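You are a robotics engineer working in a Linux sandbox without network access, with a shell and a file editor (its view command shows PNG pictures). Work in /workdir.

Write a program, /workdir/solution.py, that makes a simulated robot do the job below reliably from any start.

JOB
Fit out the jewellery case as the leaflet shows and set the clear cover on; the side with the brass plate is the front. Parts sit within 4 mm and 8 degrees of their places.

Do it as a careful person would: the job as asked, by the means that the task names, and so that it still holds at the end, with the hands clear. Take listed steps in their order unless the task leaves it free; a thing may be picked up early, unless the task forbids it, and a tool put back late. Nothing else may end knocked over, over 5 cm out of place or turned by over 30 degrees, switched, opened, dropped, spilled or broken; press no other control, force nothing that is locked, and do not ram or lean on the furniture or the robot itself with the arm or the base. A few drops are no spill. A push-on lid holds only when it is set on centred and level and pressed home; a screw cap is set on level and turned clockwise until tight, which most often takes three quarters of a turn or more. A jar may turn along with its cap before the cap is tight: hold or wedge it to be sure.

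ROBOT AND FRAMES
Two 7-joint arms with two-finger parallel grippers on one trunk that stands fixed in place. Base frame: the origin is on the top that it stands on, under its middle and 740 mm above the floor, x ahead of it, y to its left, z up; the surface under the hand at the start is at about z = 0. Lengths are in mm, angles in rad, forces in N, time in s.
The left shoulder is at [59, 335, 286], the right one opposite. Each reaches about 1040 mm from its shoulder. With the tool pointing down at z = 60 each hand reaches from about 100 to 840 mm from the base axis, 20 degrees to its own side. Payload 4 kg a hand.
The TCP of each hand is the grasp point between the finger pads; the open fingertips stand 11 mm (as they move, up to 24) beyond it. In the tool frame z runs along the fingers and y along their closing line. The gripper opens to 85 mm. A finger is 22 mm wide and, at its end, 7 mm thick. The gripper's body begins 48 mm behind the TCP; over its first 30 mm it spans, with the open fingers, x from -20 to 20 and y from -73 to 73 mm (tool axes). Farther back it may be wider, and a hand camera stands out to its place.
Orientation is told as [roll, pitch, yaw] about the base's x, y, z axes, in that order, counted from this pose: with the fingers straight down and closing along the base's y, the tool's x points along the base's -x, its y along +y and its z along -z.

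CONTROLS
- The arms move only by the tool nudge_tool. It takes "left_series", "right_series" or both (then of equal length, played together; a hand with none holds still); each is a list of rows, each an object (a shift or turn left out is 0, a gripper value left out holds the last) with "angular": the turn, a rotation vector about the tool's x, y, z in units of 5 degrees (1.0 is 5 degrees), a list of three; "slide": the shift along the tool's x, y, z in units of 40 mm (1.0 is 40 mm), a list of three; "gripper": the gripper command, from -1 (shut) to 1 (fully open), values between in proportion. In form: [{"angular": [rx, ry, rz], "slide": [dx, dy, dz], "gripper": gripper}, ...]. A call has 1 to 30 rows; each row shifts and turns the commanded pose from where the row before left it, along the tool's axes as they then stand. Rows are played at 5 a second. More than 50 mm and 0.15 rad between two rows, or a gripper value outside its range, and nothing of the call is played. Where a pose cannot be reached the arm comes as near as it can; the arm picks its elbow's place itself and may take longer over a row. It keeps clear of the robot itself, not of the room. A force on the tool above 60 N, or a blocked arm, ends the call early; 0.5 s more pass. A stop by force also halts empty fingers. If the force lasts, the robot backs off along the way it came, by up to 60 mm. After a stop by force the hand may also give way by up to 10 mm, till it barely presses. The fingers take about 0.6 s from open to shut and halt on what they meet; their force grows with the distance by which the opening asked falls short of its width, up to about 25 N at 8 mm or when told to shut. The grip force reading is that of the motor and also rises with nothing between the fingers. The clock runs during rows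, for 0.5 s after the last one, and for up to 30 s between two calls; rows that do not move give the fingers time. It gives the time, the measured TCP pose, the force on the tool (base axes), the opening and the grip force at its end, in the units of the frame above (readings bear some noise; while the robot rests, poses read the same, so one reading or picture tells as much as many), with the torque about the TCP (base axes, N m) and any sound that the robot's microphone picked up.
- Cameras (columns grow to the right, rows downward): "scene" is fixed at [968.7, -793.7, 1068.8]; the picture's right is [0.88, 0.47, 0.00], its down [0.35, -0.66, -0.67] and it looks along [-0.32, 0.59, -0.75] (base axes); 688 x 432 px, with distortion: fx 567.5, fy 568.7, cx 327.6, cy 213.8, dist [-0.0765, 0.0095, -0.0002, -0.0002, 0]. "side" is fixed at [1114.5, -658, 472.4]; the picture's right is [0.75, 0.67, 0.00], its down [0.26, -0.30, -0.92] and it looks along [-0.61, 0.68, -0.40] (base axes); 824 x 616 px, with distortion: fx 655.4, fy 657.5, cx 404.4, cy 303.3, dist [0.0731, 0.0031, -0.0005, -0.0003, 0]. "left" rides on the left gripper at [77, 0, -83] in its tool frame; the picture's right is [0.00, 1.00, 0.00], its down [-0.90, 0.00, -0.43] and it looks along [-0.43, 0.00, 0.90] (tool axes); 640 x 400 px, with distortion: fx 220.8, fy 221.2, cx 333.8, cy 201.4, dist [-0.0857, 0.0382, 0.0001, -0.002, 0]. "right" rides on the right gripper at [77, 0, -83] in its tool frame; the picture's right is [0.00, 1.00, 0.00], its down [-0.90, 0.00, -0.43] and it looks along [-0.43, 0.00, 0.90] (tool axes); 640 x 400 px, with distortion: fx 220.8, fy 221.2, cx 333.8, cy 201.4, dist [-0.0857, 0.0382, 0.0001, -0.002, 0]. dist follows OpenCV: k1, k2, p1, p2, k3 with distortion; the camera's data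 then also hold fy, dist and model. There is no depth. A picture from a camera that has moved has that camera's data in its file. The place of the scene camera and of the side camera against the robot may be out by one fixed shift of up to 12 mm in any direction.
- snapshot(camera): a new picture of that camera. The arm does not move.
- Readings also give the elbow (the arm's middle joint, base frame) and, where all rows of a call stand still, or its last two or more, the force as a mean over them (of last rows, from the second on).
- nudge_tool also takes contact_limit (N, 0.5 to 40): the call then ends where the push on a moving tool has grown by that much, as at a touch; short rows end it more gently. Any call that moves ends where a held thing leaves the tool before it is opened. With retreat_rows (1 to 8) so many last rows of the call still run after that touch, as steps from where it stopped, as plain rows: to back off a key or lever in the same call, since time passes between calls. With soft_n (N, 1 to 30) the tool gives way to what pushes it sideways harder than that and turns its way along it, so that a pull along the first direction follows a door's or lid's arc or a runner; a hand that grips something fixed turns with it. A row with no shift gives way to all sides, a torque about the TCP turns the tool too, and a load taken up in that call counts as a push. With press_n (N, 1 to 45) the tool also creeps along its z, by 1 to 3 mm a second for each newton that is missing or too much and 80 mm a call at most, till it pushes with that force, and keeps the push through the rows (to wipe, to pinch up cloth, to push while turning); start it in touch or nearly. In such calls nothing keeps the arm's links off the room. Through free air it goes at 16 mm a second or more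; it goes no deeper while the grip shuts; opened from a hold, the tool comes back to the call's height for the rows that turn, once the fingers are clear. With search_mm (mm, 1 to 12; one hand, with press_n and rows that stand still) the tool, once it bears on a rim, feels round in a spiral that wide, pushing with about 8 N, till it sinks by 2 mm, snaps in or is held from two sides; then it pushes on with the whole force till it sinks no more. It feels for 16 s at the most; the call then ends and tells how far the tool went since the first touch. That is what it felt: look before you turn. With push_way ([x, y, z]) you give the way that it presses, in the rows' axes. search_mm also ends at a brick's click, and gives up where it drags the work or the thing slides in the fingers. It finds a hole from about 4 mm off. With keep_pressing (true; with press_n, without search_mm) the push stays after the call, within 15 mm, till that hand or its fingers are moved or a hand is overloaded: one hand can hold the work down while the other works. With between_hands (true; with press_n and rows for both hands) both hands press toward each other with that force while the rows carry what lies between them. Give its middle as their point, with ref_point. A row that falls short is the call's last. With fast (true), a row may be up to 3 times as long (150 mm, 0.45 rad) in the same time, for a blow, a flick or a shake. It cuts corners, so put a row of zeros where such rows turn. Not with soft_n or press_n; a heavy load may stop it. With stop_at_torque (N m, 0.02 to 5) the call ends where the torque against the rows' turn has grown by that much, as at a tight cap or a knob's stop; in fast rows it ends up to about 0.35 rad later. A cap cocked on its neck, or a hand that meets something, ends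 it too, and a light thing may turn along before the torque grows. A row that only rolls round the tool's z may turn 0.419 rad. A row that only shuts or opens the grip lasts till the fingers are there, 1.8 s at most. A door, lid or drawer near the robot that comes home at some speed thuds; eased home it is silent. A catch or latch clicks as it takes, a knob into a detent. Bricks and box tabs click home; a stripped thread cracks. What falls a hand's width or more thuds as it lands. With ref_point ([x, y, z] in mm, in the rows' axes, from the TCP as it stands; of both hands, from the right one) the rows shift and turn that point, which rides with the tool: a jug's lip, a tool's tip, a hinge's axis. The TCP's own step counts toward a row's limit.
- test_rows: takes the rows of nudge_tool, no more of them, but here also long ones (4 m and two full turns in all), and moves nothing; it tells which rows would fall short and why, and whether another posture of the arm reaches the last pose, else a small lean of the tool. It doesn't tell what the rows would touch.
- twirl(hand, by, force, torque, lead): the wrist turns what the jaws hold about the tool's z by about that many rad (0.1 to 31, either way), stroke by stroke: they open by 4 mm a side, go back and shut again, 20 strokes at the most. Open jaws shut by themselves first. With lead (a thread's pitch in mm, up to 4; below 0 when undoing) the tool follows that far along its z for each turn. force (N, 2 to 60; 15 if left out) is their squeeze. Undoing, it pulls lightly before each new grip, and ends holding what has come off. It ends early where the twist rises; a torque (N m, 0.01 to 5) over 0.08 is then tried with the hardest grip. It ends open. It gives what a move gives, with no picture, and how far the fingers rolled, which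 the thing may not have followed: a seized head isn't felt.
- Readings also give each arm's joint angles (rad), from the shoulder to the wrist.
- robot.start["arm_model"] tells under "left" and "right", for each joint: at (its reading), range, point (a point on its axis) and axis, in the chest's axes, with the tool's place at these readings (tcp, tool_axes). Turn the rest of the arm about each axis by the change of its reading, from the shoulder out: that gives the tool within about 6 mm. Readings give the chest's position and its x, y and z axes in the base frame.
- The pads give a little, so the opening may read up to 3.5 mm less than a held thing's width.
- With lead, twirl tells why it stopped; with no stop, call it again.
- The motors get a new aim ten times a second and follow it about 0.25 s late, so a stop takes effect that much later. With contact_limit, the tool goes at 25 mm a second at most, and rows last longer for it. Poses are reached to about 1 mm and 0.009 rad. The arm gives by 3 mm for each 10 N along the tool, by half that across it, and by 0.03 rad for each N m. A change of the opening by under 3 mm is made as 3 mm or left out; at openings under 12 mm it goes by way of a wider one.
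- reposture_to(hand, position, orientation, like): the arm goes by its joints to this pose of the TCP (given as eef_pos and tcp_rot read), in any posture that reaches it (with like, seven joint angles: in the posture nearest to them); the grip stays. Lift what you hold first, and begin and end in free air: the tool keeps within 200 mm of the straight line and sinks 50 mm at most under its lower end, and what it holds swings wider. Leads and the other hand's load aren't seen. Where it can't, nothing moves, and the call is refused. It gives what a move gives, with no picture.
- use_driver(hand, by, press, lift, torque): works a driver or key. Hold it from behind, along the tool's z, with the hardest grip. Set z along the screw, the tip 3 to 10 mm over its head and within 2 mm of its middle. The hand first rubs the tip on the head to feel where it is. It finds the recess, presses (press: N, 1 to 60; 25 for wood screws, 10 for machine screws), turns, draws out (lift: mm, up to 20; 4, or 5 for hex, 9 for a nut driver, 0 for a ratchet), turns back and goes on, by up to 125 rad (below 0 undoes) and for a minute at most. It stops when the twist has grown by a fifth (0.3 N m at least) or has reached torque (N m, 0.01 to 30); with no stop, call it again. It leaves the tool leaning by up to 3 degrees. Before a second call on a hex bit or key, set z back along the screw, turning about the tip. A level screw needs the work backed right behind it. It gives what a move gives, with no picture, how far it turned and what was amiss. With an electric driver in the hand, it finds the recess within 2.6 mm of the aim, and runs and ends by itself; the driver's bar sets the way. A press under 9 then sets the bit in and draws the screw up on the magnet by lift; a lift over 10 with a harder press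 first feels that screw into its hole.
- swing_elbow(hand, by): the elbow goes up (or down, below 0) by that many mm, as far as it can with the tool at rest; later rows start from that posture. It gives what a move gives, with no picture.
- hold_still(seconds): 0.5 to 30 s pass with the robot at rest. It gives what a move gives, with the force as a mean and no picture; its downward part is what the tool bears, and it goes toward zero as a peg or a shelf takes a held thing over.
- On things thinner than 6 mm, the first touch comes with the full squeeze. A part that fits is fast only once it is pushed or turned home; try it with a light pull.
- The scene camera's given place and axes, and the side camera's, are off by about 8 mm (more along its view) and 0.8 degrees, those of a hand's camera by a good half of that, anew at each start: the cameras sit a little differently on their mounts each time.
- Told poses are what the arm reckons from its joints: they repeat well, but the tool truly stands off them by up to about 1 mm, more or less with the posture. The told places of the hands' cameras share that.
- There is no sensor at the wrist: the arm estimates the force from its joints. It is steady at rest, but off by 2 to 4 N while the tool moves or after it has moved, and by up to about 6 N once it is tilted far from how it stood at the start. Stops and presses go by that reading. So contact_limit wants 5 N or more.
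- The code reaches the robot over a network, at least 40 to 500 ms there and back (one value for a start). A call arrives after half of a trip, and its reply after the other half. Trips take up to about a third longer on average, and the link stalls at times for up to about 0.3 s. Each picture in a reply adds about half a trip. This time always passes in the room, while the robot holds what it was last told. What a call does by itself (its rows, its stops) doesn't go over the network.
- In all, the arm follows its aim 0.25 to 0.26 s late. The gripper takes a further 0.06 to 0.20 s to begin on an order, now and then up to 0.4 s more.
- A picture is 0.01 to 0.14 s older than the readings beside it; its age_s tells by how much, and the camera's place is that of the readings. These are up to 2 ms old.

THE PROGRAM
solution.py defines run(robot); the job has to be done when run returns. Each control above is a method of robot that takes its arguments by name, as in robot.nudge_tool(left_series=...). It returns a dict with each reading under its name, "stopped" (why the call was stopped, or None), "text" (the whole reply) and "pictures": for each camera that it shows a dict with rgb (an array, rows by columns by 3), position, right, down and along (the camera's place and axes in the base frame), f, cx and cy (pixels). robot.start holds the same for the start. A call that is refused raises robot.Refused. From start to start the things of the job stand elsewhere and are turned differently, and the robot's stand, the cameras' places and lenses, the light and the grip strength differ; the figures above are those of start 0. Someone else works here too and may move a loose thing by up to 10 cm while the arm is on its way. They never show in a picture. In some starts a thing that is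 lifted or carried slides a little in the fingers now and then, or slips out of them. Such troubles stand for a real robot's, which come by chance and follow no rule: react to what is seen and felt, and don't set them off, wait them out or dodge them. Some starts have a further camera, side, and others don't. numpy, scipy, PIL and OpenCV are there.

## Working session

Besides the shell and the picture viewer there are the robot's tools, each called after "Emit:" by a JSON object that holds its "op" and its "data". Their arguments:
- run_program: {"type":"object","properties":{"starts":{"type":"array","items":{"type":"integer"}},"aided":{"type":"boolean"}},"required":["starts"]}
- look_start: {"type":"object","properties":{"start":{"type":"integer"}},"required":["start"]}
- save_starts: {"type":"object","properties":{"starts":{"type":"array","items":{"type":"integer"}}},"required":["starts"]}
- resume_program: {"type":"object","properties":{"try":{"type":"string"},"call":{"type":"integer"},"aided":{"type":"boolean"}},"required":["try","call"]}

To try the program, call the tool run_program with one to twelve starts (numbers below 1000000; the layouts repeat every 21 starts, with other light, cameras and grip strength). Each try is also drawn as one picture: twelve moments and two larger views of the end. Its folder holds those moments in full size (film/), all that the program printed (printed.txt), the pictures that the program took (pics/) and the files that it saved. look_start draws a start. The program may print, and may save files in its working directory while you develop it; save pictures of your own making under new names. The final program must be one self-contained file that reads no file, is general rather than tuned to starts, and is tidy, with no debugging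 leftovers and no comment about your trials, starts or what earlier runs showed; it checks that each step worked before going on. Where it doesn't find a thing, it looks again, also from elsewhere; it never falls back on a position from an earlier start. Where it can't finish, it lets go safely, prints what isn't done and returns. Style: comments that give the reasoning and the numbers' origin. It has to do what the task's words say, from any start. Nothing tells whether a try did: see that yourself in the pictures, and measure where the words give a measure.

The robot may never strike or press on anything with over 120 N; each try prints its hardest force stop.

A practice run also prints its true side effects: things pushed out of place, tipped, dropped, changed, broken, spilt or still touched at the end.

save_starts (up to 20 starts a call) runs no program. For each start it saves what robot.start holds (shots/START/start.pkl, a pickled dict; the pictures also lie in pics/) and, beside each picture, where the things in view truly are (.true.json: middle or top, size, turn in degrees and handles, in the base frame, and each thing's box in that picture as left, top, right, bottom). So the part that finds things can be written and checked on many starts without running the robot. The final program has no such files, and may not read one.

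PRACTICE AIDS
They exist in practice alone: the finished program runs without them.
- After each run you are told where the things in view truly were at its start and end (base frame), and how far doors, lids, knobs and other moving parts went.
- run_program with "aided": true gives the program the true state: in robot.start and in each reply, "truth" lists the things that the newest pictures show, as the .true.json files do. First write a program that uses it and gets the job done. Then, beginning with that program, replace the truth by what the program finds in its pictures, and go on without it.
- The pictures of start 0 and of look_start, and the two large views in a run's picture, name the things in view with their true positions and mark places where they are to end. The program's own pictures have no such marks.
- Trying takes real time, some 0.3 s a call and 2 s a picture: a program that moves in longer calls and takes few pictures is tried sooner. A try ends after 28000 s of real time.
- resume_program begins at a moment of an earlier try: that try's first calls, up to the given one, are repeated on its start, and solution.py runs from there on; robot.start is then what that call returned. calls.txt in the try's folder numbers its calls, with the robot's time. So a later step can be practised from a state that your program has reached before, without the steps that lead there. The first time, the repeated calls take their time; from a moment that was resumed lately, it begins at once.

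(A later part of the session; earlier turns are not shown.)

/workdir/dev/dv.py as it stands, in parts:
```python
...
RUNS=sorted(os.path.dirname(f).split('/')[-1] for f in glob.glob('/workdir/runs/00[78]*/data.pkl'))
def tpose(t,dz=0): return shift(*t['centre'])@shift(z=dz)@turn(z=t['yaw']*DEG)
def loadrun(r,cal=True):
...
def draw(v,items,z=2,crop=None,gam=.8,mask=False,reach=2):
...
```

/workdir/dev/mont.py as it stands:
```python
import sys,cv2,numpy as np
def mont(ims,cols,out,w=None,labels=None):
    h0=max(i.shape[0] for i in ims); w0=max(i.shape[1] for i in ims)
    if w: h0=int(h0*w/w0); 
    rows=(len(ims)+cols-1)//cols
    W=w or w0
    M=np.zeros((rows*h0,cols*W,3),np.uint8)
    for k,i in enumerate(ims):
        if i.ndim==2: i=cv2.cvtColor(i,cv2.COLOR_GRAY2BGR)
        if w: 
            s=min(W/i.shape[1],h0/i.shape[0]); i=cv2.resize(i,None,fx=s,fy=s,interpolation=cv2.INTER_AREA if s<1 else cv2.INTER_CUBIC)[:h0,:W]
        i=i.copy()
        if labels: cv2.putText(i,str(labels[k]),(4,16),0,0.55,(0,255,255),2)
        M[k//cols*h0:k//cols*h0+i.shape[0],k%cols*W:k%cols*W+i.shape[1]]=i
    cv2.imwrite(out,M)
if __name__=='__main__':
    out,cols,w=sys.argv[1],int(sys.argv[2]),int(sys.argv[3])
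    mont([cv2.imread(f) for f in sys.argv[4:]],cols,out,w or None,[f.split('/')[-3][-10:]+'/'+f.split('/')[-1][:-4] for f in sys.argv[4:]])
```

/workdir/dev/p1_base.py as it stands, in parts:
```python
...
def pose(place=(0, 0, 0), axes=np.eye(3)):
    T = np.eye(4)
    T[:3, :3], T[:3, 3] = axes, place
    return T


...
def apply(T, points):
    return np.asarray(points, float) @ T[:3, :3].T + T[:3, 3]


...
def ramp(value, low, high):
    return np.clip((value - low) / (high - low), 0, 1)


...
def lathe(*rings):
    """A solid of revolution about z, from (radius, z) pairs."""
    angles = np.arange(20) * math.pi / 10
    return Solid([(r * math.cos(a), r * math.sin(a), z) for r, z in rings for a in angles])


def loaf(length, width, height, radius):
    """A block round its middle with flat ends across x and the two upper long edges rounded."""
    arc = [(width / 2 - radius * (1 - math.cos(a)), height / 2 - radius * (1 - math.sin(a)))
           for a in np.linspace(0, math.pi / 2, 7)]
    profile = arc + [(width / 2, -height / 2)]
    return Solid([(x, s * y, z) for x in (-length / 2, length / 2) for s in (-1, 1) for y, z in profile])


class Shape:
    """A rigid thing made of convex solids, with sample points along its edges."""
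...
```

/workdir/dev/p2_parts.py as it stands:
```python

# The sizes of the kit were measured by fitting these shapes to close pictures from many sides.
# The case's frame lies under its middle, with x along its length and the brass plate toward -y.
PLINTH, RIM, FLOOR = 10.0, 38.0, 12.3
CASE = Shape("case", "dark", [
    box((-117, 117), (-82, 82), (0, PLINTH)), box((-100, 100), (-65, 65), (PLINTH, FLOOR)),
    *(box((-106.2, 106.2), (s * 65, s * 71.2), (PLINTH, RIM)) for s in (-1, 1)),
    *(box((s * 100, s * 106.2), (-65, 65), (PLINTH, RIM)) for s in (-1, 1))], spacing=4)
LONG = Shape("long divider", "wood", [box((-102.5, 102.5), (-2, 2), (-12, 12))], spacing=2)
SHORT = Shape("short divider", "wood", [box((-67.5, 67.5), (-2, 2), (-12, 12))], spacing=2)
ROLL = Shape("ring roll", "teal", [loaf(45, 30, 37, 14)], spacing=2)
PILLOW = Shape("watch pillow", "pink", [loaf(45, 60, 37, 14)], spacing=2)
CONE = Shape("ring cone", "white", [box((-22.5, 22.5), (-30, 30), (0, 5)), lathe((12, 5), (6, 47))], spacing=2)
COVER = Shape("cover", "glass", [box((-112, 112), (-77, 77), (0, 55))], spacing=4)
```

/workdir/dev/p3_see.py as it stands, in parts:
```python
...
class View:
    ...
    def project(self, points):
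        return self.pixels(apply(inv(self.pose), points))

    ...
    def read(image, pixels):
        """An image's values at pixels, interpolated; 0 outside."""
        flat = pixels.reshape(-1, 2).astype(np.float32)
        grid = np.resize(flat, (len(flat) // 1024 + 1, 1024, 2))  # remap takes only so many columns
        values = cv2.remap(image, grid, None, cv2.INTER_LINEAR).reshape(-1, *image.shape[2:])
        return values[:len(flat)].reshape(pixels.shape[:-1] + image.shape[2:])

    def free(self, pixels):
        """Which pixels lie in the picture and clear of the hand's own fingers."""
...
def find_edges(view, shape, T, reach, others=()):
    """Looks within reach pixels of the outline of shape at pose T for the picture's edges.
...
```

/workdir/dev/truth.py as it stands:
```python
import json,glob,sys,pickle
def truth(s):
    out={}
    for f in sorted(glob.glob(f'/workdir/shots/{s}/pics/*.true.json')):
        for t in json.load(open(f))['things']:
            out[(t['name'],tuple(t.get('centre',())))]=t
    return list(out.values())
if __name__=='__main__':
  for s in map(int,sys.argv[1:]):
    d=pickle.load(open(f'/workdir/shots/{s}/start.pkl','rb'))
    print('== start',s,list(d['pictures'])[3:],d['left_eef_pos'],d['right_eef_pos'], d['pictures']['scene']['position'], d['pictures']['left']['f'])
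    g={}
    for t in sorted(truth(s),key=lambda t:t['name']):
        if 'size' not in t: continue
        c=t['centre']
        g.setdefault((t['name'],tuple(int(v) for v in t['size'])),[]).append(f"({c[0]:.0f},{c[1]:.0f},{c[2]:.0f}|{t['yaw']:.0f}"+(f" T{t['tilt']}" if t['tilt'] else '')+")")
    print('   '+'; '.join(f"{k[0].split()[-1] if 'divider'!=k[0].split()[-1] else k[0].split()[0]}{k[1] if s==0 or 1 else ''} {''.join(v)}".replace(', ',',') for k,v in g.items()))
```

View /workdir/start0/pics/000_side.png

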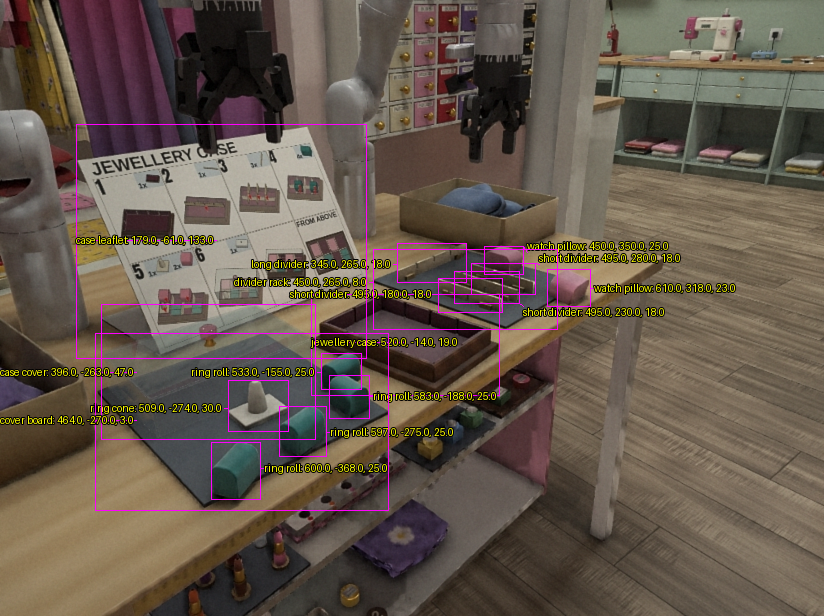

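```bash
cd /workdir/dev && cat > t9.py <<'E'
from dv import *
V,eyes,tr=loadrun('008_start42')
for i,v in enumerate(V): print(i,v.hand,v.tag,v.tool[:3,3])
for t in tr: print({k:v for k,v in t.items() if k not in('box',)})
E
python3 t9.py
```

```text
0 left survey [559.6 440.2 330. ]
1 right survey [ 560.6 -300.   329.7]
2 right survey [560.  -50.3 330.6]
3 left survey [559.5 189.9 329.7]
4 left case [520.1 -14.6 150.3]
5 left case [520.1 -14.1 109.3]
6 left case [520.3 -14.8  98.9]
7 left case [520.4 -14.1 108.9]
8 left case [520.4 -14.3 149.2]
9 left plate [ 529.7 -137.   128.9]
10 left plate [511.3 108.6 129.9]
11 left long divider [344.8 325.2 108.8]
12 left long divider [345.  254.4 108.7]
13 left short divider [435.1 180.  109.1]
14 left short divider [506.  180.  108.5]
15 left watch pillow [608.1 377.6 108.5]
16 left watch pillow [610.2 308.4 108.7]
17 left watch pillow [390.4 349.8 108.7]
18 left watch pillow [459.6 349.8 108.6]
19 right case [520.2 -14.9 151.5]
20 right case [519.9 -14.9 109.7]
21 right case [519.5 -14.2 100.5]
22 right case [520.8 -14.6 110.4]
23 right case [520.4 -14.5 150.2]
24 right ring roll [ 544.8 -391.7  110.4]
25 right ring roll [ 608.9 -363.2  109.6]
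26 right ring roll [ 537.2 -284.   110.3]
27 right ring roll [ 607.1 -273.8  109.6]
28 right ring roll [ 472.8 -158.4  110.2]
29 right ring roll [ 542.9 -154.5  110.4]
30 right ring roll [ 576.7 -248.   109.9]
31 right ring roll [ 584.4 -178.2  109.9]
32 right ring cone [ 448.9 -267.7  110.1]
33 right ring cone [ 519.2 -275.5  109.6]
34 right case cover [ 335.8 -256.8  150.1]
35 right case cover [ 406.1 -264.6  150. ]
{'name': 'jewellery case', 'centre': [520.0, -14.0, 19.0], 'size': [234.0, 164.0, 38.0], 'yaw': -176.0, 'tilt': 0, 'foot_top_z': [0.0, 38.0]}
{'name': 'long divider', 'centre': [345.0, 265.0, 18.0], 'size': [205.0, 4.0, 24.0], 'yaw': 90.0, 'tilt': 0, 'foot_top_z': [6.0, 30.0]}
{'name': 'short divider', 'centre': [495.0, 180.0, 18.0], 'size': [135.0, 4.0, 24.0], 'yaw': -180.0, 'tilt': 0, 'foot_top_z': [6.0, 30.0]}
{'name': 'short divider', 'centre': [495.0, 230.0, 18.0], 'size': [135.0, 4.0, 24.0], 'yaw': -180.0, 'tilt': 0, 'foot_top_z': [6.0, 30.0]}
{'name': 'short divider', 'centre': [495.0, 280.0, 18.0], 'size': [135.0, 4.0, 24.0], 'yaw': -180.0, 'tilt': 0, 'foot_top_z': [6.0, 30.0]}
{'name': 'ring roll', 'centre': [600.0, -367.0, 25.0], 'size': [45.0, 30.0, 37.0], 'yaw': -66.0, 'tilt': 0, 'foot_top_z': [6.0, 43.0]}
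{'name': 'ring roll', 'centre': [597.0, -275.0, 25.0], 'size': [45.0, 30.0, 37.0], 'yaw': -82.0, 'tilt': 0, 'foot_top_z': [6.0, 43.0]}
{'name': 'ring roll', 'centre': [533.0, -155.0, 25.0], 'size': [45.0, 30.0, 37.0], 'yaw': 93.0, 'tilt': 0, 'foot_top_z': [6.0, 43.0]}
{'name': 'ring roll', 'centre': [583.0, -188.0, 25.0], 'size': [45.0, 30.0, 37.0], 'yaw': 174.0, 'tilt': 0, 'foot_top_z': [6.0, 43.0]}
{'name': 'watch pillow', 'centre': [610.0, 318.0, 23.0], 'size': [45.0, 60.0, 37.0], 'yaw': -178.0, 'tilt': 13, 'foot_top_z': [0.0, 46.0]}
{'name': 'watch pillow', 'centre': [450.0, 350.0, 25.0], 'size': [45.0, 60.0, 37.0], 'yaw': 90.0, 'tilt': 0, 'foot_top_z': [6.0, 43.0]}
{'name': 'ring cone', 'centre': [509.0, -274.0, 30.0], 'size': [45.0, 60.0, 47.0], 'yaw': 174.0, 'tilt': 0, 'foot_top_z': [6.0, 53.0]}
{'name': 'case cover', 'centre': [396.0, -263.0, 47.0], 'size': [224.0, 154.0, 82.0], 'yaw': 84.0, 'tilt': 0, 'foot_top_z': [6.0, 88.0]}
{'name': 'cover board', 'centre': [464.0, -269.0, 3.0], 'size': [250.0, 300.0, 6.0], 'yaw': 84.0, 'tilt': 0, 'foot_top_z': [0.0, 6.0]}
{'name': 'divider rack', 'centre': [450.0, 265.0, 8.0], 'size': [250.0, 300.0, 15.0], 'yaw': 90.0, 'tilt': 0, 'foot_top_z': [0.0, 15.0]}
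{'name': 'case leaflet', 'centre': [179.0, -61.0, 133.0], 'size': [420.0, 193.0, 265.0], 'yaw': 89.0, 'tilt': 0, 'foot_top_z': [0.0, 265.0]}
```

```bash
cd /workdir/dev && cat > t9.py <<'E'
from dv import *
V,eyes,tr=loadrun('008_start42')
ims=[]
for i,sh,k,dz in ((15,PILLOW,9,0),(17,PILLOW,10,0),(24,ROLL,5,0),(28,ROLL,7,0),(32,CONE,11,-24),(33,CONE,11,-24)):
    t=tr[k];T=tpose(t,dz)
    T,s=fit(sh,[V[i]],T,FREE if t['tilt'] else STANDING);print(T[:3,3],s)
    ims.append(draw(V[i],[(sh,T)],z=4,crop=(150,120)))
mont(ims,3,'../v/a.png')
ims=[draw(V[i],[(COVER,tpose(tr[12],-41))],z=1.5) for i in (34,35)]
mont(ims,2,'../v/b.png')
E
python3 t9.py
```

```text
[609.98 317.03  23.  ] 0.841726618705036
[450.51 349.57  24.46] 0.8416666666666667
[ 599.27 -367.75   24.92] 0.7333333333333333
[ 532.96 -155.69   24.87] 0.7111111111111111
[ 508.26 -274.4     6.46] 0.8580246913580247
[ 505.54 -273.84    6.15] 0.6598639455782312
```

View /workdir/v/a.png

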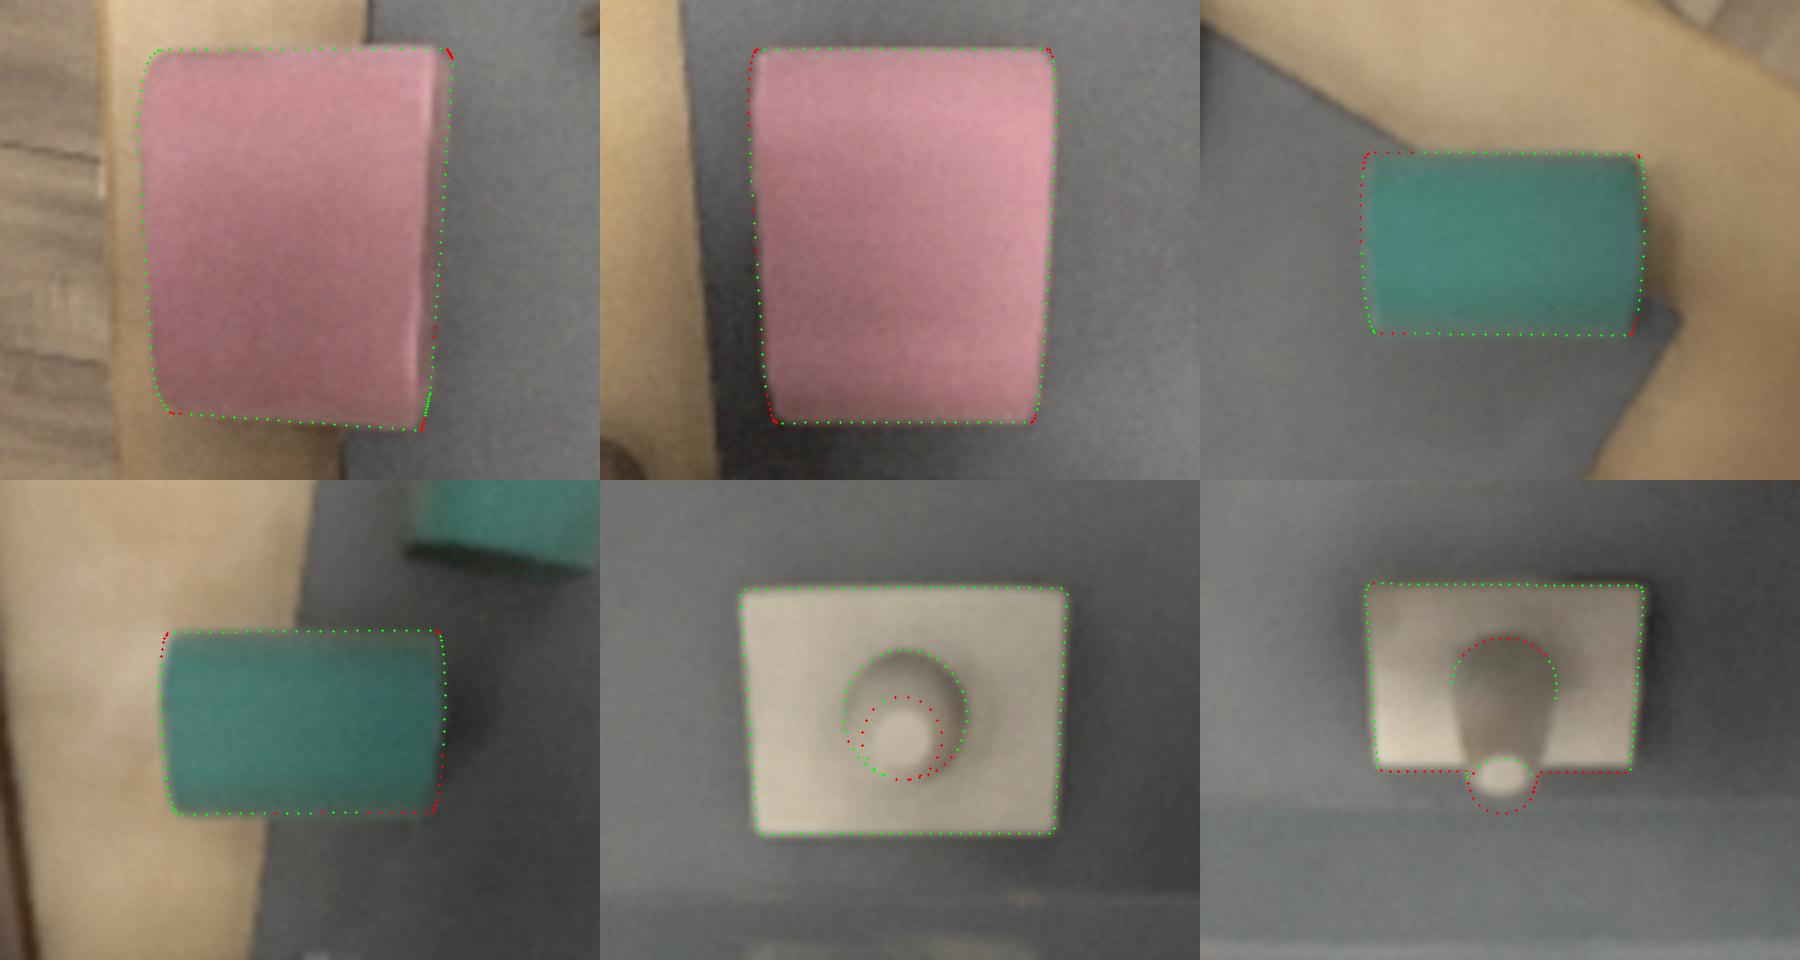

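View /workdir/v/b.png

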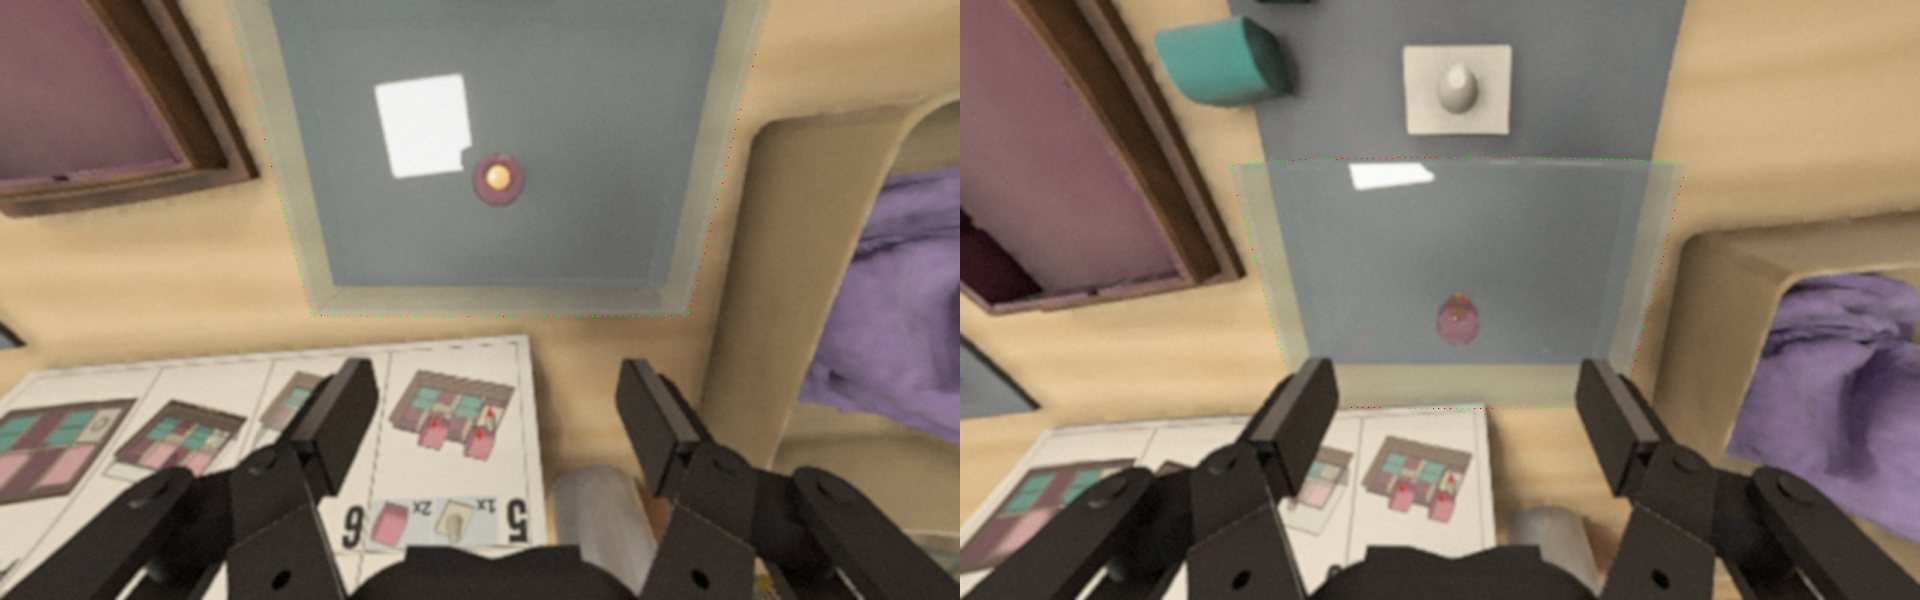

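```bash
cd /workdir/dev && cat > t9.py <<'E'
from dv import *
ims=[]
for r in ('008_start42','008_start49','008_start57'):
  V,eyes,tr=loadrun(r)
  for name,sh,dz in (('ring roll',ROLL,0),('watch pillow',PILLOW,0),('ring cone',CONE,-24),('case cover',Shape('k','pink',[lathe((10,62),(10,82))]),-41)):
    best=[]
    for t in tr:
        if t['name']!=name or t['tilt']: continue
        T=tpose(t,dz);c=apply(T,(sh.low+sh.high)/2)
        for v in V:
            q=v.project(c);d=apply(inv(T),v.pose[:3,3])-(sh.low+sh.high)/2
            if not v.free(q[None]+[[0,0],[20,20],[-20,20],[20,-20],[-20,-20]]).all() or apply(inv(v.pose),c)[2]<0: continue
            sc=(abs(d[0]) if dz==0 else norm(d[:2]))/norm(d)**1.6
            best.append((sc,len(best),v,T))
    _,_,v,T=max(best)
    ims.append(draw(v,[(sh,T)],z=6,crop=(76,70)))
mont(ims,4,'../v/a.png')
E
python3 t9.py
```

```text
(no output)
```

View /workdir/v/a.png

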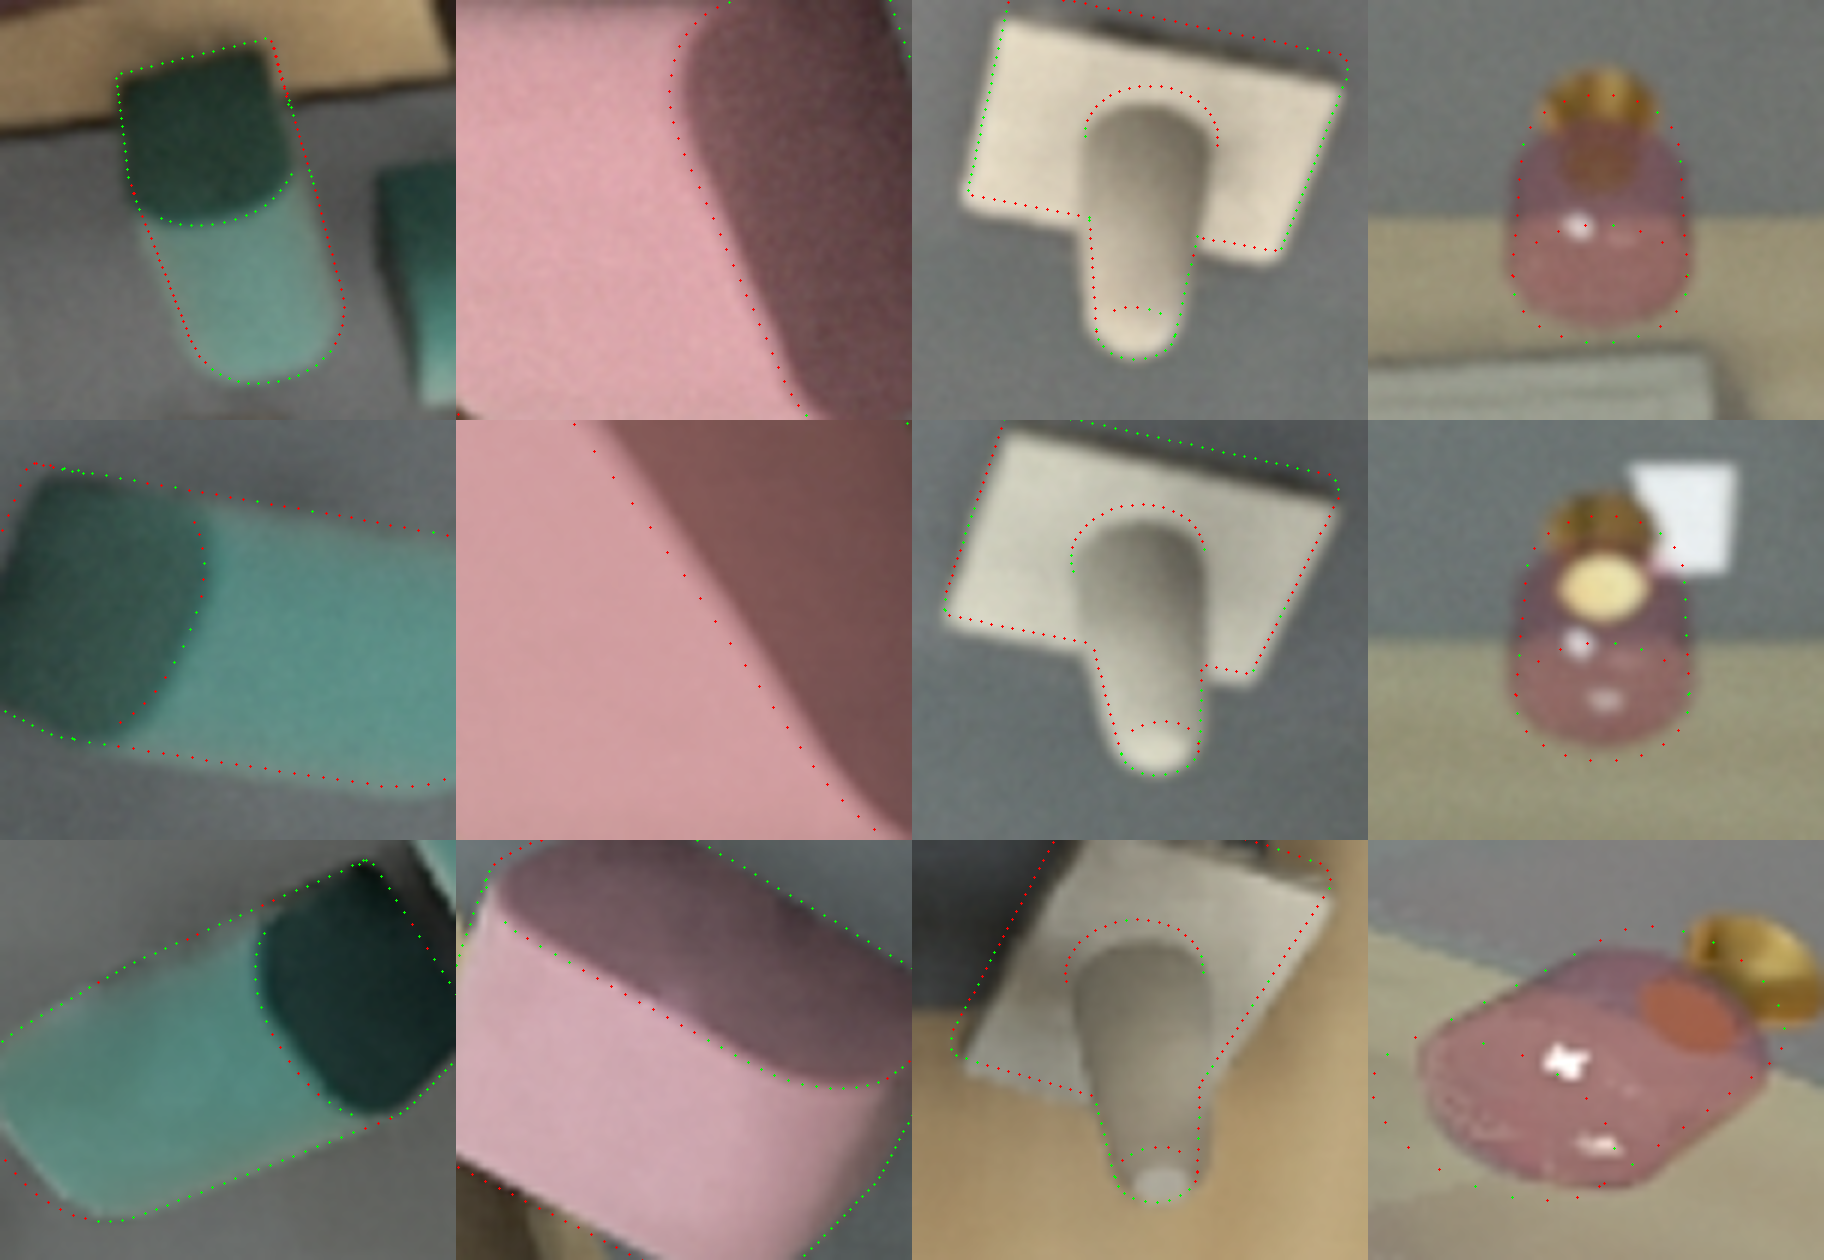

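```bash
cd /workdir/dev && cat > t10.py <<'E'
from dv import *
D=[loadrun(r) for r in RUNS]
def cases(name,sh,dz,maxd=230):
    out=[]
    for V,eyes,tr in D:
        for t in tr:
            if t['name']!=name or t['tilt']: continue
            T=tpose(t,dz);c=apply(T,(sh.low+sh.high)/2)
            for h in eyes:
                vs=[v for v in V if v.hand==h and norm(v.pose[:3,3]-c)<maxd and apply(inv(v.pose),c)[2]>40 and v.free(v.project(c)[None]).all()]
                if len(vs)>=2: out.append((vs[-5:],T))
    return out
def est(name,mk,p0,dz,steps,n=12,base=None,maxd=230):
    p=np.array(p0,float);C=cases(name,mk(*p),dz,maxd)[:n]
    def score(p,refit=False):
        sh=mk(*p);tot=0;cnt=0
        for k,(vs,T) in enumerate(C):
            if refit: 
                T,_=fit(sh,vs,T,(.002,.002,.3,5,5,.3),(2.5,2,1.5));C[k]=(vs,T)
            for v in vs:
                P,nn,off,st=find_edges(v,sh,T,2)
                tot+=(ramp(st,2,12)*np.exp(-.5*(off/.7)**2)).sum();cnt+=len(P)
        return tot/cnt
    for it in range(2):
        s0=score(p,True)
        for i,d in enumerate(steps):
            if not d: continue
            ks=(-2,-1,0,1,2);S=[score(p+np.eye(len(p))[i]*k*d) for k in ks];p[i]+=ks[int(np.argmax(S))]*d
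            if it: print('   ',i,p[i],np.round(S,3))
        print(name,len(C),p,round(s0,3),flush=True)
est('ring roll',lambda l,w,h,r:Shape('r','teal',[loaf(l,w,h,min(r,w/2-.01))],2),(45,30,37,14),0,(.3,.3,.3,.7))
est('watch pillow',lambda l,w,h,r:Shape('r','pink',[loaf(l,w,h,r)],2),(45,60,37,14),0,(.3,.3,.3,1))
est('ring cone',lambda a,b,h,r0,r1,z1,r2,z2:Shape('c','white',[box((-a,a),(-b,b),(0,h)),lathe((r0,h),(r1,z1),(r2,z2))],2),(22.5,30,4,11,7,42,4.5,46.5),-24,(.2,.2,.4,.4,.3,1,.4,.5))
est('case cover',lambda a,b,h:Shape('c','glass',[box((-a,a),(-b,b),(0,h))],4),(112,77,55),-41,(.4,.4,.7),maxd=300)
est('case cover',lambda r0,z0,r1,z1,z2,r3,z3:Shape('c','pink',[lathe((r0,z0),(r1,z1),(r1,z2),(r3,z3))],2),(7,61,11,65,78,7,82),-41,(.5,.7,.3,.7,.7,.5,.5))
E
time python3 t10.py
```

```text
ring roll 12 [44.4 30.3 36.4 13.3] 0.542
    0 43.8 [0.62 0.61 0.6  0.58 0.55]
    1 30.3 [0.59 0.61 0.62 0.61 0.6 ]
    2 36.4 [0.61 0.61 0.62 0.62 0.61]
    3 12.600000000000001 [0.61 0.62 0.62 0.6  0.58]
ring roll 12 [43.8 30.3 36.4 12.6] 0.604
watch pillow 12 [44.4 59.7 36.7 14. ] 0.639
    0 44.1 [0.73 0.75 0.74 0.71 0.65]
    1 59.7 [0.73 0.74 0.75 0.74 0.71]
    2 36.400000000000006 [0.75 0.75 0.75 0.74 0.73]
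    3 14.0 [0.69 0.74 0.75 0.71 0.67]
watch pillow 12 [44.1 59.7 36.4 14. ] 0.738
ring cone 8 [22.5 30.2  4.8 11.8  7.6 42.   4.1 46.5] 0.578
    0 22.3 [0.64 0.65 0.65 0.64 0.61]
    1 30.0 [0.65 0.66 0.65 0.64 0.62]
    2 5.6 [0.61 0.63 0.66 0.67 0.68]
    3 11.8 [0.65 0.67 0.68 0.67 0.65]
    4 7.8999999999999995 [0.67 0.68 0.68 0.68 0.68]
    5 41.0 [0.68 0.68 0.68 0.67 0.64]
    6 4.1 [0.65 0.67 0.68 0.68 0.66]
    7 46.0 [0.68 0.68 0.68 0.68 0.67]
ring cone 8 [22.3 30.   5.6 11.8  7.9 41.   4.1 46. ] 0.648
case cover 8 [111.6  77.   55. ] 0.518
    0 111.6 [0.49 0.53 0.54 0.52 0.48]
    1 77.0 [0.48 0.53 0.54 0.49 0.41]
    2 55.0 [0.45 0.51 0.54 0.49 0.4 ]
case cover 8 [111.6  77.   55. ] 0.543
case cover 8 [ 6.5 62.4 11.  66.4 78.   7.  82. ] 0.611
    0 7.5 [0.7 0.7 0.7 0.7 0.7]
    1 62.4 [0.68 0.69 0.7  0.7  0.7 ]
    2 11.0 [0.43 0.55 0.7  0.65 0.54]
    3 66.4 [0.62 0.67 0.7  0.7  0.68]
    4 78.0 [0.55 0.58 0.7  0.69 0.62]
    5 7.0 [0.66 0.67 0.7  0.61 0.62]
    6 82.0 [0.66 0.67 0.7  0.62 0.61]
case cover 8 [ 7.5 62.4 11.  66.4 78.   7.  82. ] 0.699
real	0m15.875s
user	0m14.897s
sys	0m1.088s
```

```bash
cd /workdir/dev && python3 - <<'E'
s=open('p2_parts.py').read()
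a=s.index('ROLL =')
s=s[:a]+'''ROLL = Shape("ring roll", "teal", [loaf(44.2, 30, 36.8, 13.5)], spacing=2)
PILLOW = Shape("watch pillow", "pink", [loaf(44.2, 59.8, 36.8, 14)], spacing=2)
CONE = Shape("ring cone", "white", [box((-22.3, 22.3), (-30, 30), (0, 6)),
                                    lathe((11.8, 6), (7.9, 41), (4.1, 46.5))], spacing=2)
COVER = Shape("cover", "glass", [box((-111.7, 111.7), (-77, 77), (0, 55)),
                                 lathe((7, 62.4), (11, 66.4), (11, 78), (7, 82))], spacing=3)
'''
open('p2_parts.py','w').write(s)
E
cat > t11.py <<'E'
from dv import *
ims=[];lab=[]
for r in RUNS[2:]:
    V,eyes,tr=loadrun(r);t=[t for t in tr if t['name']=='jewellery case'][0]
    T,s=fit(CASE,[v for v in V if v.hand=='left' and v.tag=='case'],tpose(t,-19),STANDING)
    for sg in (-1,1):
        x,z=np.meshgrid(np.arange(-70,70,.33),np.arange(22,-6,-.33));P=apply(T,np.stack([x,0*x+sg*82,z],-1))
        best=[]
        for v in V:
            d=apply(inv(T),v.pose[:3,3])-[0,sg*82,5];ok=v.free(v.project(apply(T,[[a,sg*82,5] for a in range(-40,41,10)]))).all()
            if ok: best.append((sg*d[1]/norm(d)**2*221*7,len(best),v))
        best.sort(reverse=True)
        for b,_,v in best[:2]:
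            ims.append(v.read(v.rgb,v.project(P))[...,::-1].astype(np.uint8));lab.append(f'{r[4:]} {sg} {v.tag} {b:.1f}px')
mont(ims,4,'../v/a.png',labels=lab)
E
python3 t11.py; for s in $(seq 0 20); do python3 truth.py $s | tail -1 | sed -e 's/([0-9]*,[0-9]*,[0-9]*) / /g' | cut -c1-420; done
```

```text
   cover (396,-263,47|84); leaflet (179,-61,133|89); board (464,-270,3|84); rack (450,265,8|90); case (520,-14,19|-176); long (345,265,18|90); cone (509,-274,30|174); roll (600,-368,25|-66)(597,-275,25|-82)(533,-155,25|93)(583,-188,25|174); short (495,180,18|180)(495,230,18|180)(495,280,18|180); pillow (610,318,23|-178 T13)(450,350,25|90)
   cover (482,-85,47|90); rack (550,465,8|90); case (593,181,19|-14); long (445,465,18|90); cone (595,-85,30|180); roll (660,-178,25|90)(660,-116,25|180)(660,-54,25|90)(660,8,25|180); short (595,380,18|180)(595,430,18|180)(595,480,18|180); pillow (711,578,23|-20 T10)(639,535,25|2)
   cover (382,-285,47|90); leaflet (177,18,133|92); board (450,-285,3|90); rack (449,249,8|89); case (530,8,19|-179); long (344,251,18|89); cone (495,-285,30|180); roll (515,-391,25|-163)(607,-348,23|-160 T13)(560,-254,25|90)(541,-170,25|-119); short (492,163,18|179)(493,213,18|179)(494,263,18|179); pillow (533,319,25|38)(451,334,25|89)
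   cover (482,-85,47|90); leaflet (284,238,133|91); board (550,-85,3|90); rack (550,465,8|90); case (544,178,19|-84); long (445,465,18|90); cone (595,-85,30|180); roll (605,-183,25|-82)(734,-128,15|72 T90)(681,-48,25|-97)(678,24,25|-75); short (595,380,18|180)(595,430,18|180)(595,480,18|180); pillow (630,533,25|-56)(550,550,25|90)
   cover (382,-285,47|90); leaflet (169,0,133|89); board (450,-285,3|90); rack (450,265,8|90); case (474,-10,19|-87); long (345,265,18|90); cone (495,-285,30|-180); roll (589,-401,25|63)(606,-317,24|131 T14)(560,-254,25|90)(586,-181,25|-32); short (495,180,18|180)(495,230,18|180)(495,280,18|180); pillow (552,331,25|138)(450,350,25|90)
   cover (482,-85,47|90); leaflet (280,228,133|91); rack (550,465,8|90); case (556,192,19|96); long (445,465,18|90); cone (595,-85,30|180); roll (634,-195,25|126)(708,-200,23|37 T12)(668,-31,25|-175)(596,-22,25|4); short (595,380,18|180)(595,430,18|180)(595,480,18|180); pillow (677,553,25|-46)(529,554,25|-43)
   cover (432,-335,47|90); leaflet (220,-39,133|89); board (500,-335,3|90); rack (500,215,8|90); case (510,-65,19|87); long (395,215,18|90); cone (545,-335,30|180); roll (562,-427,25|88)(610,-366,25|180)(646,-197,22|-94 T11)(539,-229,25|89); short (545,130,18|180)(545,180,18|180)(545,230,18|180); pillow (660,350,22|83 T12)(575,297,25|-114)
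   cover (482,-85,47|90); leaflet (286,221,133|90); board (550,-85,3|90); rack (550,465,8|90); case (583,185,19|-89); long (445,465,18|90); cone (595,-85,30|180); roll (606,-180,25|6)(743,-189,15|-99 T90)(593,8,25|87)(675,-35,25|106); short (595,380,18|180)(595,430,18|180)(595,480,18|180); pillow (683,562,25|100)(550,550,25|90)
   cover (480,-276,47|90); leaflet (283,24,133|89); board (548,-276,3|90); rack (550,265,8|90); case (529,-6,19|99); long (445,265,18|90); cone (593,-276,30|-180); roll (623,-379,25|61)(683,-324,25|106)(658,-244,25|90)(657,-182,25|-180); short (595,180,18|-180)(595,230,18|-180)(595,280,18|-180); pillow (707,337,24|-70 T9)(561,367,25|105)
   cover (482,-85,47|90); leaflet (273,216,133|93); rack (550,465,8|90); case (560,208,19|178); long (445,465,18|90); cone (595,-85,30|180); roll (652,-183,25|-163)(660,-116,25|180)(695,18,25|-178)(603,26,25|-36); short (595,380,18|-180)(595,430,18|-180)(595,480,18|-180); pillow (642,570,25|142)(520,547,25|-107)
   cover (482,-85,47|90); leaflet (269,258,133|86); rack (550,465,8|90); case (606,155,19|173); long (445,465,18|90); cone (595,-85,30|180); roll (660,-178,25|90)(660,-116,25|180)(660,-54,25|90)(660,8,25|180); short (595,380,18|180)(595,430,18|180)(595,480,18|180); pillow (707,587,24|129 T9)(550,550,25|90)
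   cover (390,-276,47|91); leaflet (168,-12,133|93); board (458,-275,3|91); rack (450,265,8|90); case (525,-9,19|90); long (345,265,18|90); cone (503,-274,30|-179); roll (604,-420,21|93 T9)(533,-367,25|44)(568,-242,25|91)(511,-182,25|-30); short (495,180,18|-180)(495,230,18|-180)(495,280,18|-180); pillow (510,356,25|-24)(404,341,25|-76)
   cover (482,-85,47|90); leaflet (272,217,133|91); board (550,-85,3|90); rack (548,456,8|90); case (533,205,19|13); long (443,456,18|90); cone (595,-85,30|180); roll (660,-178,25|90)(660,-116,25|180)(599,15,25|132)(742,13,15|-90 T90); short (593,371,18|180)(593,421,18|180)(593,471,18|180); pillow (693,548,25|-156)(561,553,25|-124)
   cover (482,-85,47|90); leaflet (272,231,133|94); board (550,-85,3|90); case (543,196,19|87); long (445,465,18|90); cone (601,-130,30|11); roll (698,-126,25|108)(607,-204,25|108)(660,-54,25|90)(620,18,25|50); short (595,380,18|180)(595,430,18|180)(595,480,18|180); pillow (655,569,25|-79)(571,533,25|47)
   cover (382,-285,47|90); leaflet (172,-5,133|91); board (450,-285,3|90); rack (450,265,8|90); case (491,3,19|94); long (345,265,18|90); cone (495,-285,30|180); roll (543,-375,25|-90)(560,-316,25|180)(560,-254,25|90)(559,-156,24|-127 T14); short (495,180,18|180)(495,230,18|180)(495,280,18|180); pillow (584,346,25|-58)(396,334,25|-137)
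   cover (482,-85,47|90); leaflet (275,238,133|92); rack (550,465,8|90); case (585,198,19|163); long (445,465,18|90); cone (679,-197,30|-22); roll (611,-177,25|-62)(660,-116,25|180)(660,-54,25|90)(661,50,23|-74 T12); short (595,380,18|180)(595,430,18|180)(595,480,18|180); pillow (626,540,25|-124)(519,540,25|143)
   cover (482,-285,47|90); leaflet (272,-88,133|92); board (550,-285,3|90); rack (550,265,8|90); case (519,-25,19|-171); long (445,265,18|90); cone (595,-285,30|180); roll (615,-395,25|-39)(675,-298,25|99)(697,-240,25|9)(660,-192,25|180); short (595,180,18|180)(595,230,18|180)(595,280,18|180); pillow (617,330,25|-1)(550,350,25|90)
   cover (482,-85,47|90); leaflet (279,213,133|89); board (550,-85,3|90); rack (550,465,8|90); case (549,205,19|92); long (445,465,18|90); cone (595,-85,30|180); roll (705,-176,24|38 T14)(600,-175,25|32)(660,-54,25|90)(650,53,22|-160 T12); short (595,380,18|180)(595,430,18|180)(595,480,18|180); pillow (677,562,25|28)(504,559,25|74)
   cover (408,-329,47|90); leaflet (167,13,133|89); board (476,-329,3|90); rack (450,215,8|90); case (472,-50,19|89); long (345,215,18|90); cone (526,-394,30|1); roll (587,-421,25|90)(525,-324,25|62)(586,-297,25|90)(540,-225,25|-135); short (495,130,18|180)(495,180,18|180)(495,230,18|180); pillow (550,300,25|90)(402,284,25|-138)
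   cover (482,-285,47|90); leaflet (272,-45,133|87); board (550,-285,3|90); rack (550,265,8|90); case (496,-9,19|85); long (445,265,18|90); cone (595,-285,30|180); roll (642,-394,25|-167)(665,-302,25|98)(688,-237,25|-53)(660,-147,23|46 T10); short (595,180,18|180)(595,230,18|180)(595,280,18|180); pillow (650,350,25|90)(550,350,25|90)
   cover (391,-275,47|89); leaflet (177,-2,133|90); board (459,-277,3|89); rack (450,265,8|90); case (512,-10,19|95); long (345,265,18|90); cone (504,-277,30|179); roll (595,-344,25|93)(505,-372,25|-122)(599,-233,25|-111)(530,-184,25|-72); short (495,180,18|180)(495,230,18|180)(495,280,18|180); pillow (613,392,22|-172 T12)(468,332,25|-98)
```

View /workdir/v/a.png

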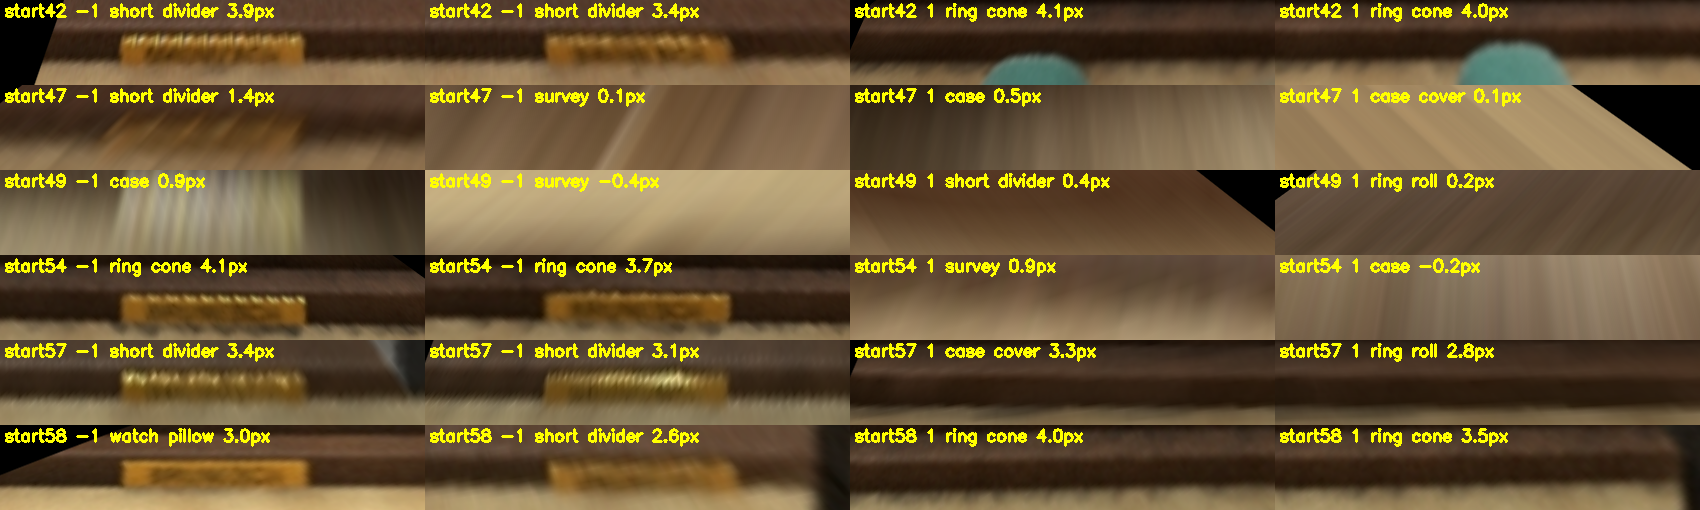

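```bash
cd /workdir/dev && cat > t12.py <<'E'
from dv import *
ims=[]
for r in RUNS:
    V,eyes,tr=loadrun(r);t=[t for t in tr if t['name']=='case cover'][0];T=tpose(t,-41)
    for v in V[1:3]:
        ims.append(draw(v,[(Shape('k','pink',[lathe((1,70),(1,71))]),T)],z=1.5,crop=(240,200),gam=1))
        q=v.project(apply(T,[[0,0,72]]))+np.array([[a,b] for a in(-4,0,4) for b in(-4,0,4)]);l=np.log(v.read(v.rgb,q)+6)-v.eye.table
        print(r,np.median(np.c_[l[:,0]-l[:,1],l[:,2]-l[:,1],l[:,1]],0))
mont(ims,4,'../v/a.png')
E
python3 t12.py
```

```text
007_start3 [ 0.14  0.31 -0.51]
007_start3 [ 0.17  0.31 -0.55]
007_start4 [ 0.11  0.31 -0.48]
007_start4 [ 0.11  0.29 -0.77]
008_start42 [ 0.12  0.33 -0.51]
008_start42 [ 0.11  0.32 -0.7 ]
008_start47 [ 0.1   0.33 -0.55]
008_start47 [ 0.11  0.31 -0.52]
008_start49 [ 0.07  0.31 -0.53]
008_start49 [ 0.1   0.29 -0.69]
008_start54 [ 0.12  0.29 -0.52]
008_start54 [ 0.13  0.26 -0.53]
008_start57 [ 0.09  0.35 -0.45]
008_start57 [ 0.08  0.34 -0.43]
008_start58 [ 0.1   0.31 -0.57]
008_start58 [ 0.13  0.33 -0.73]
```

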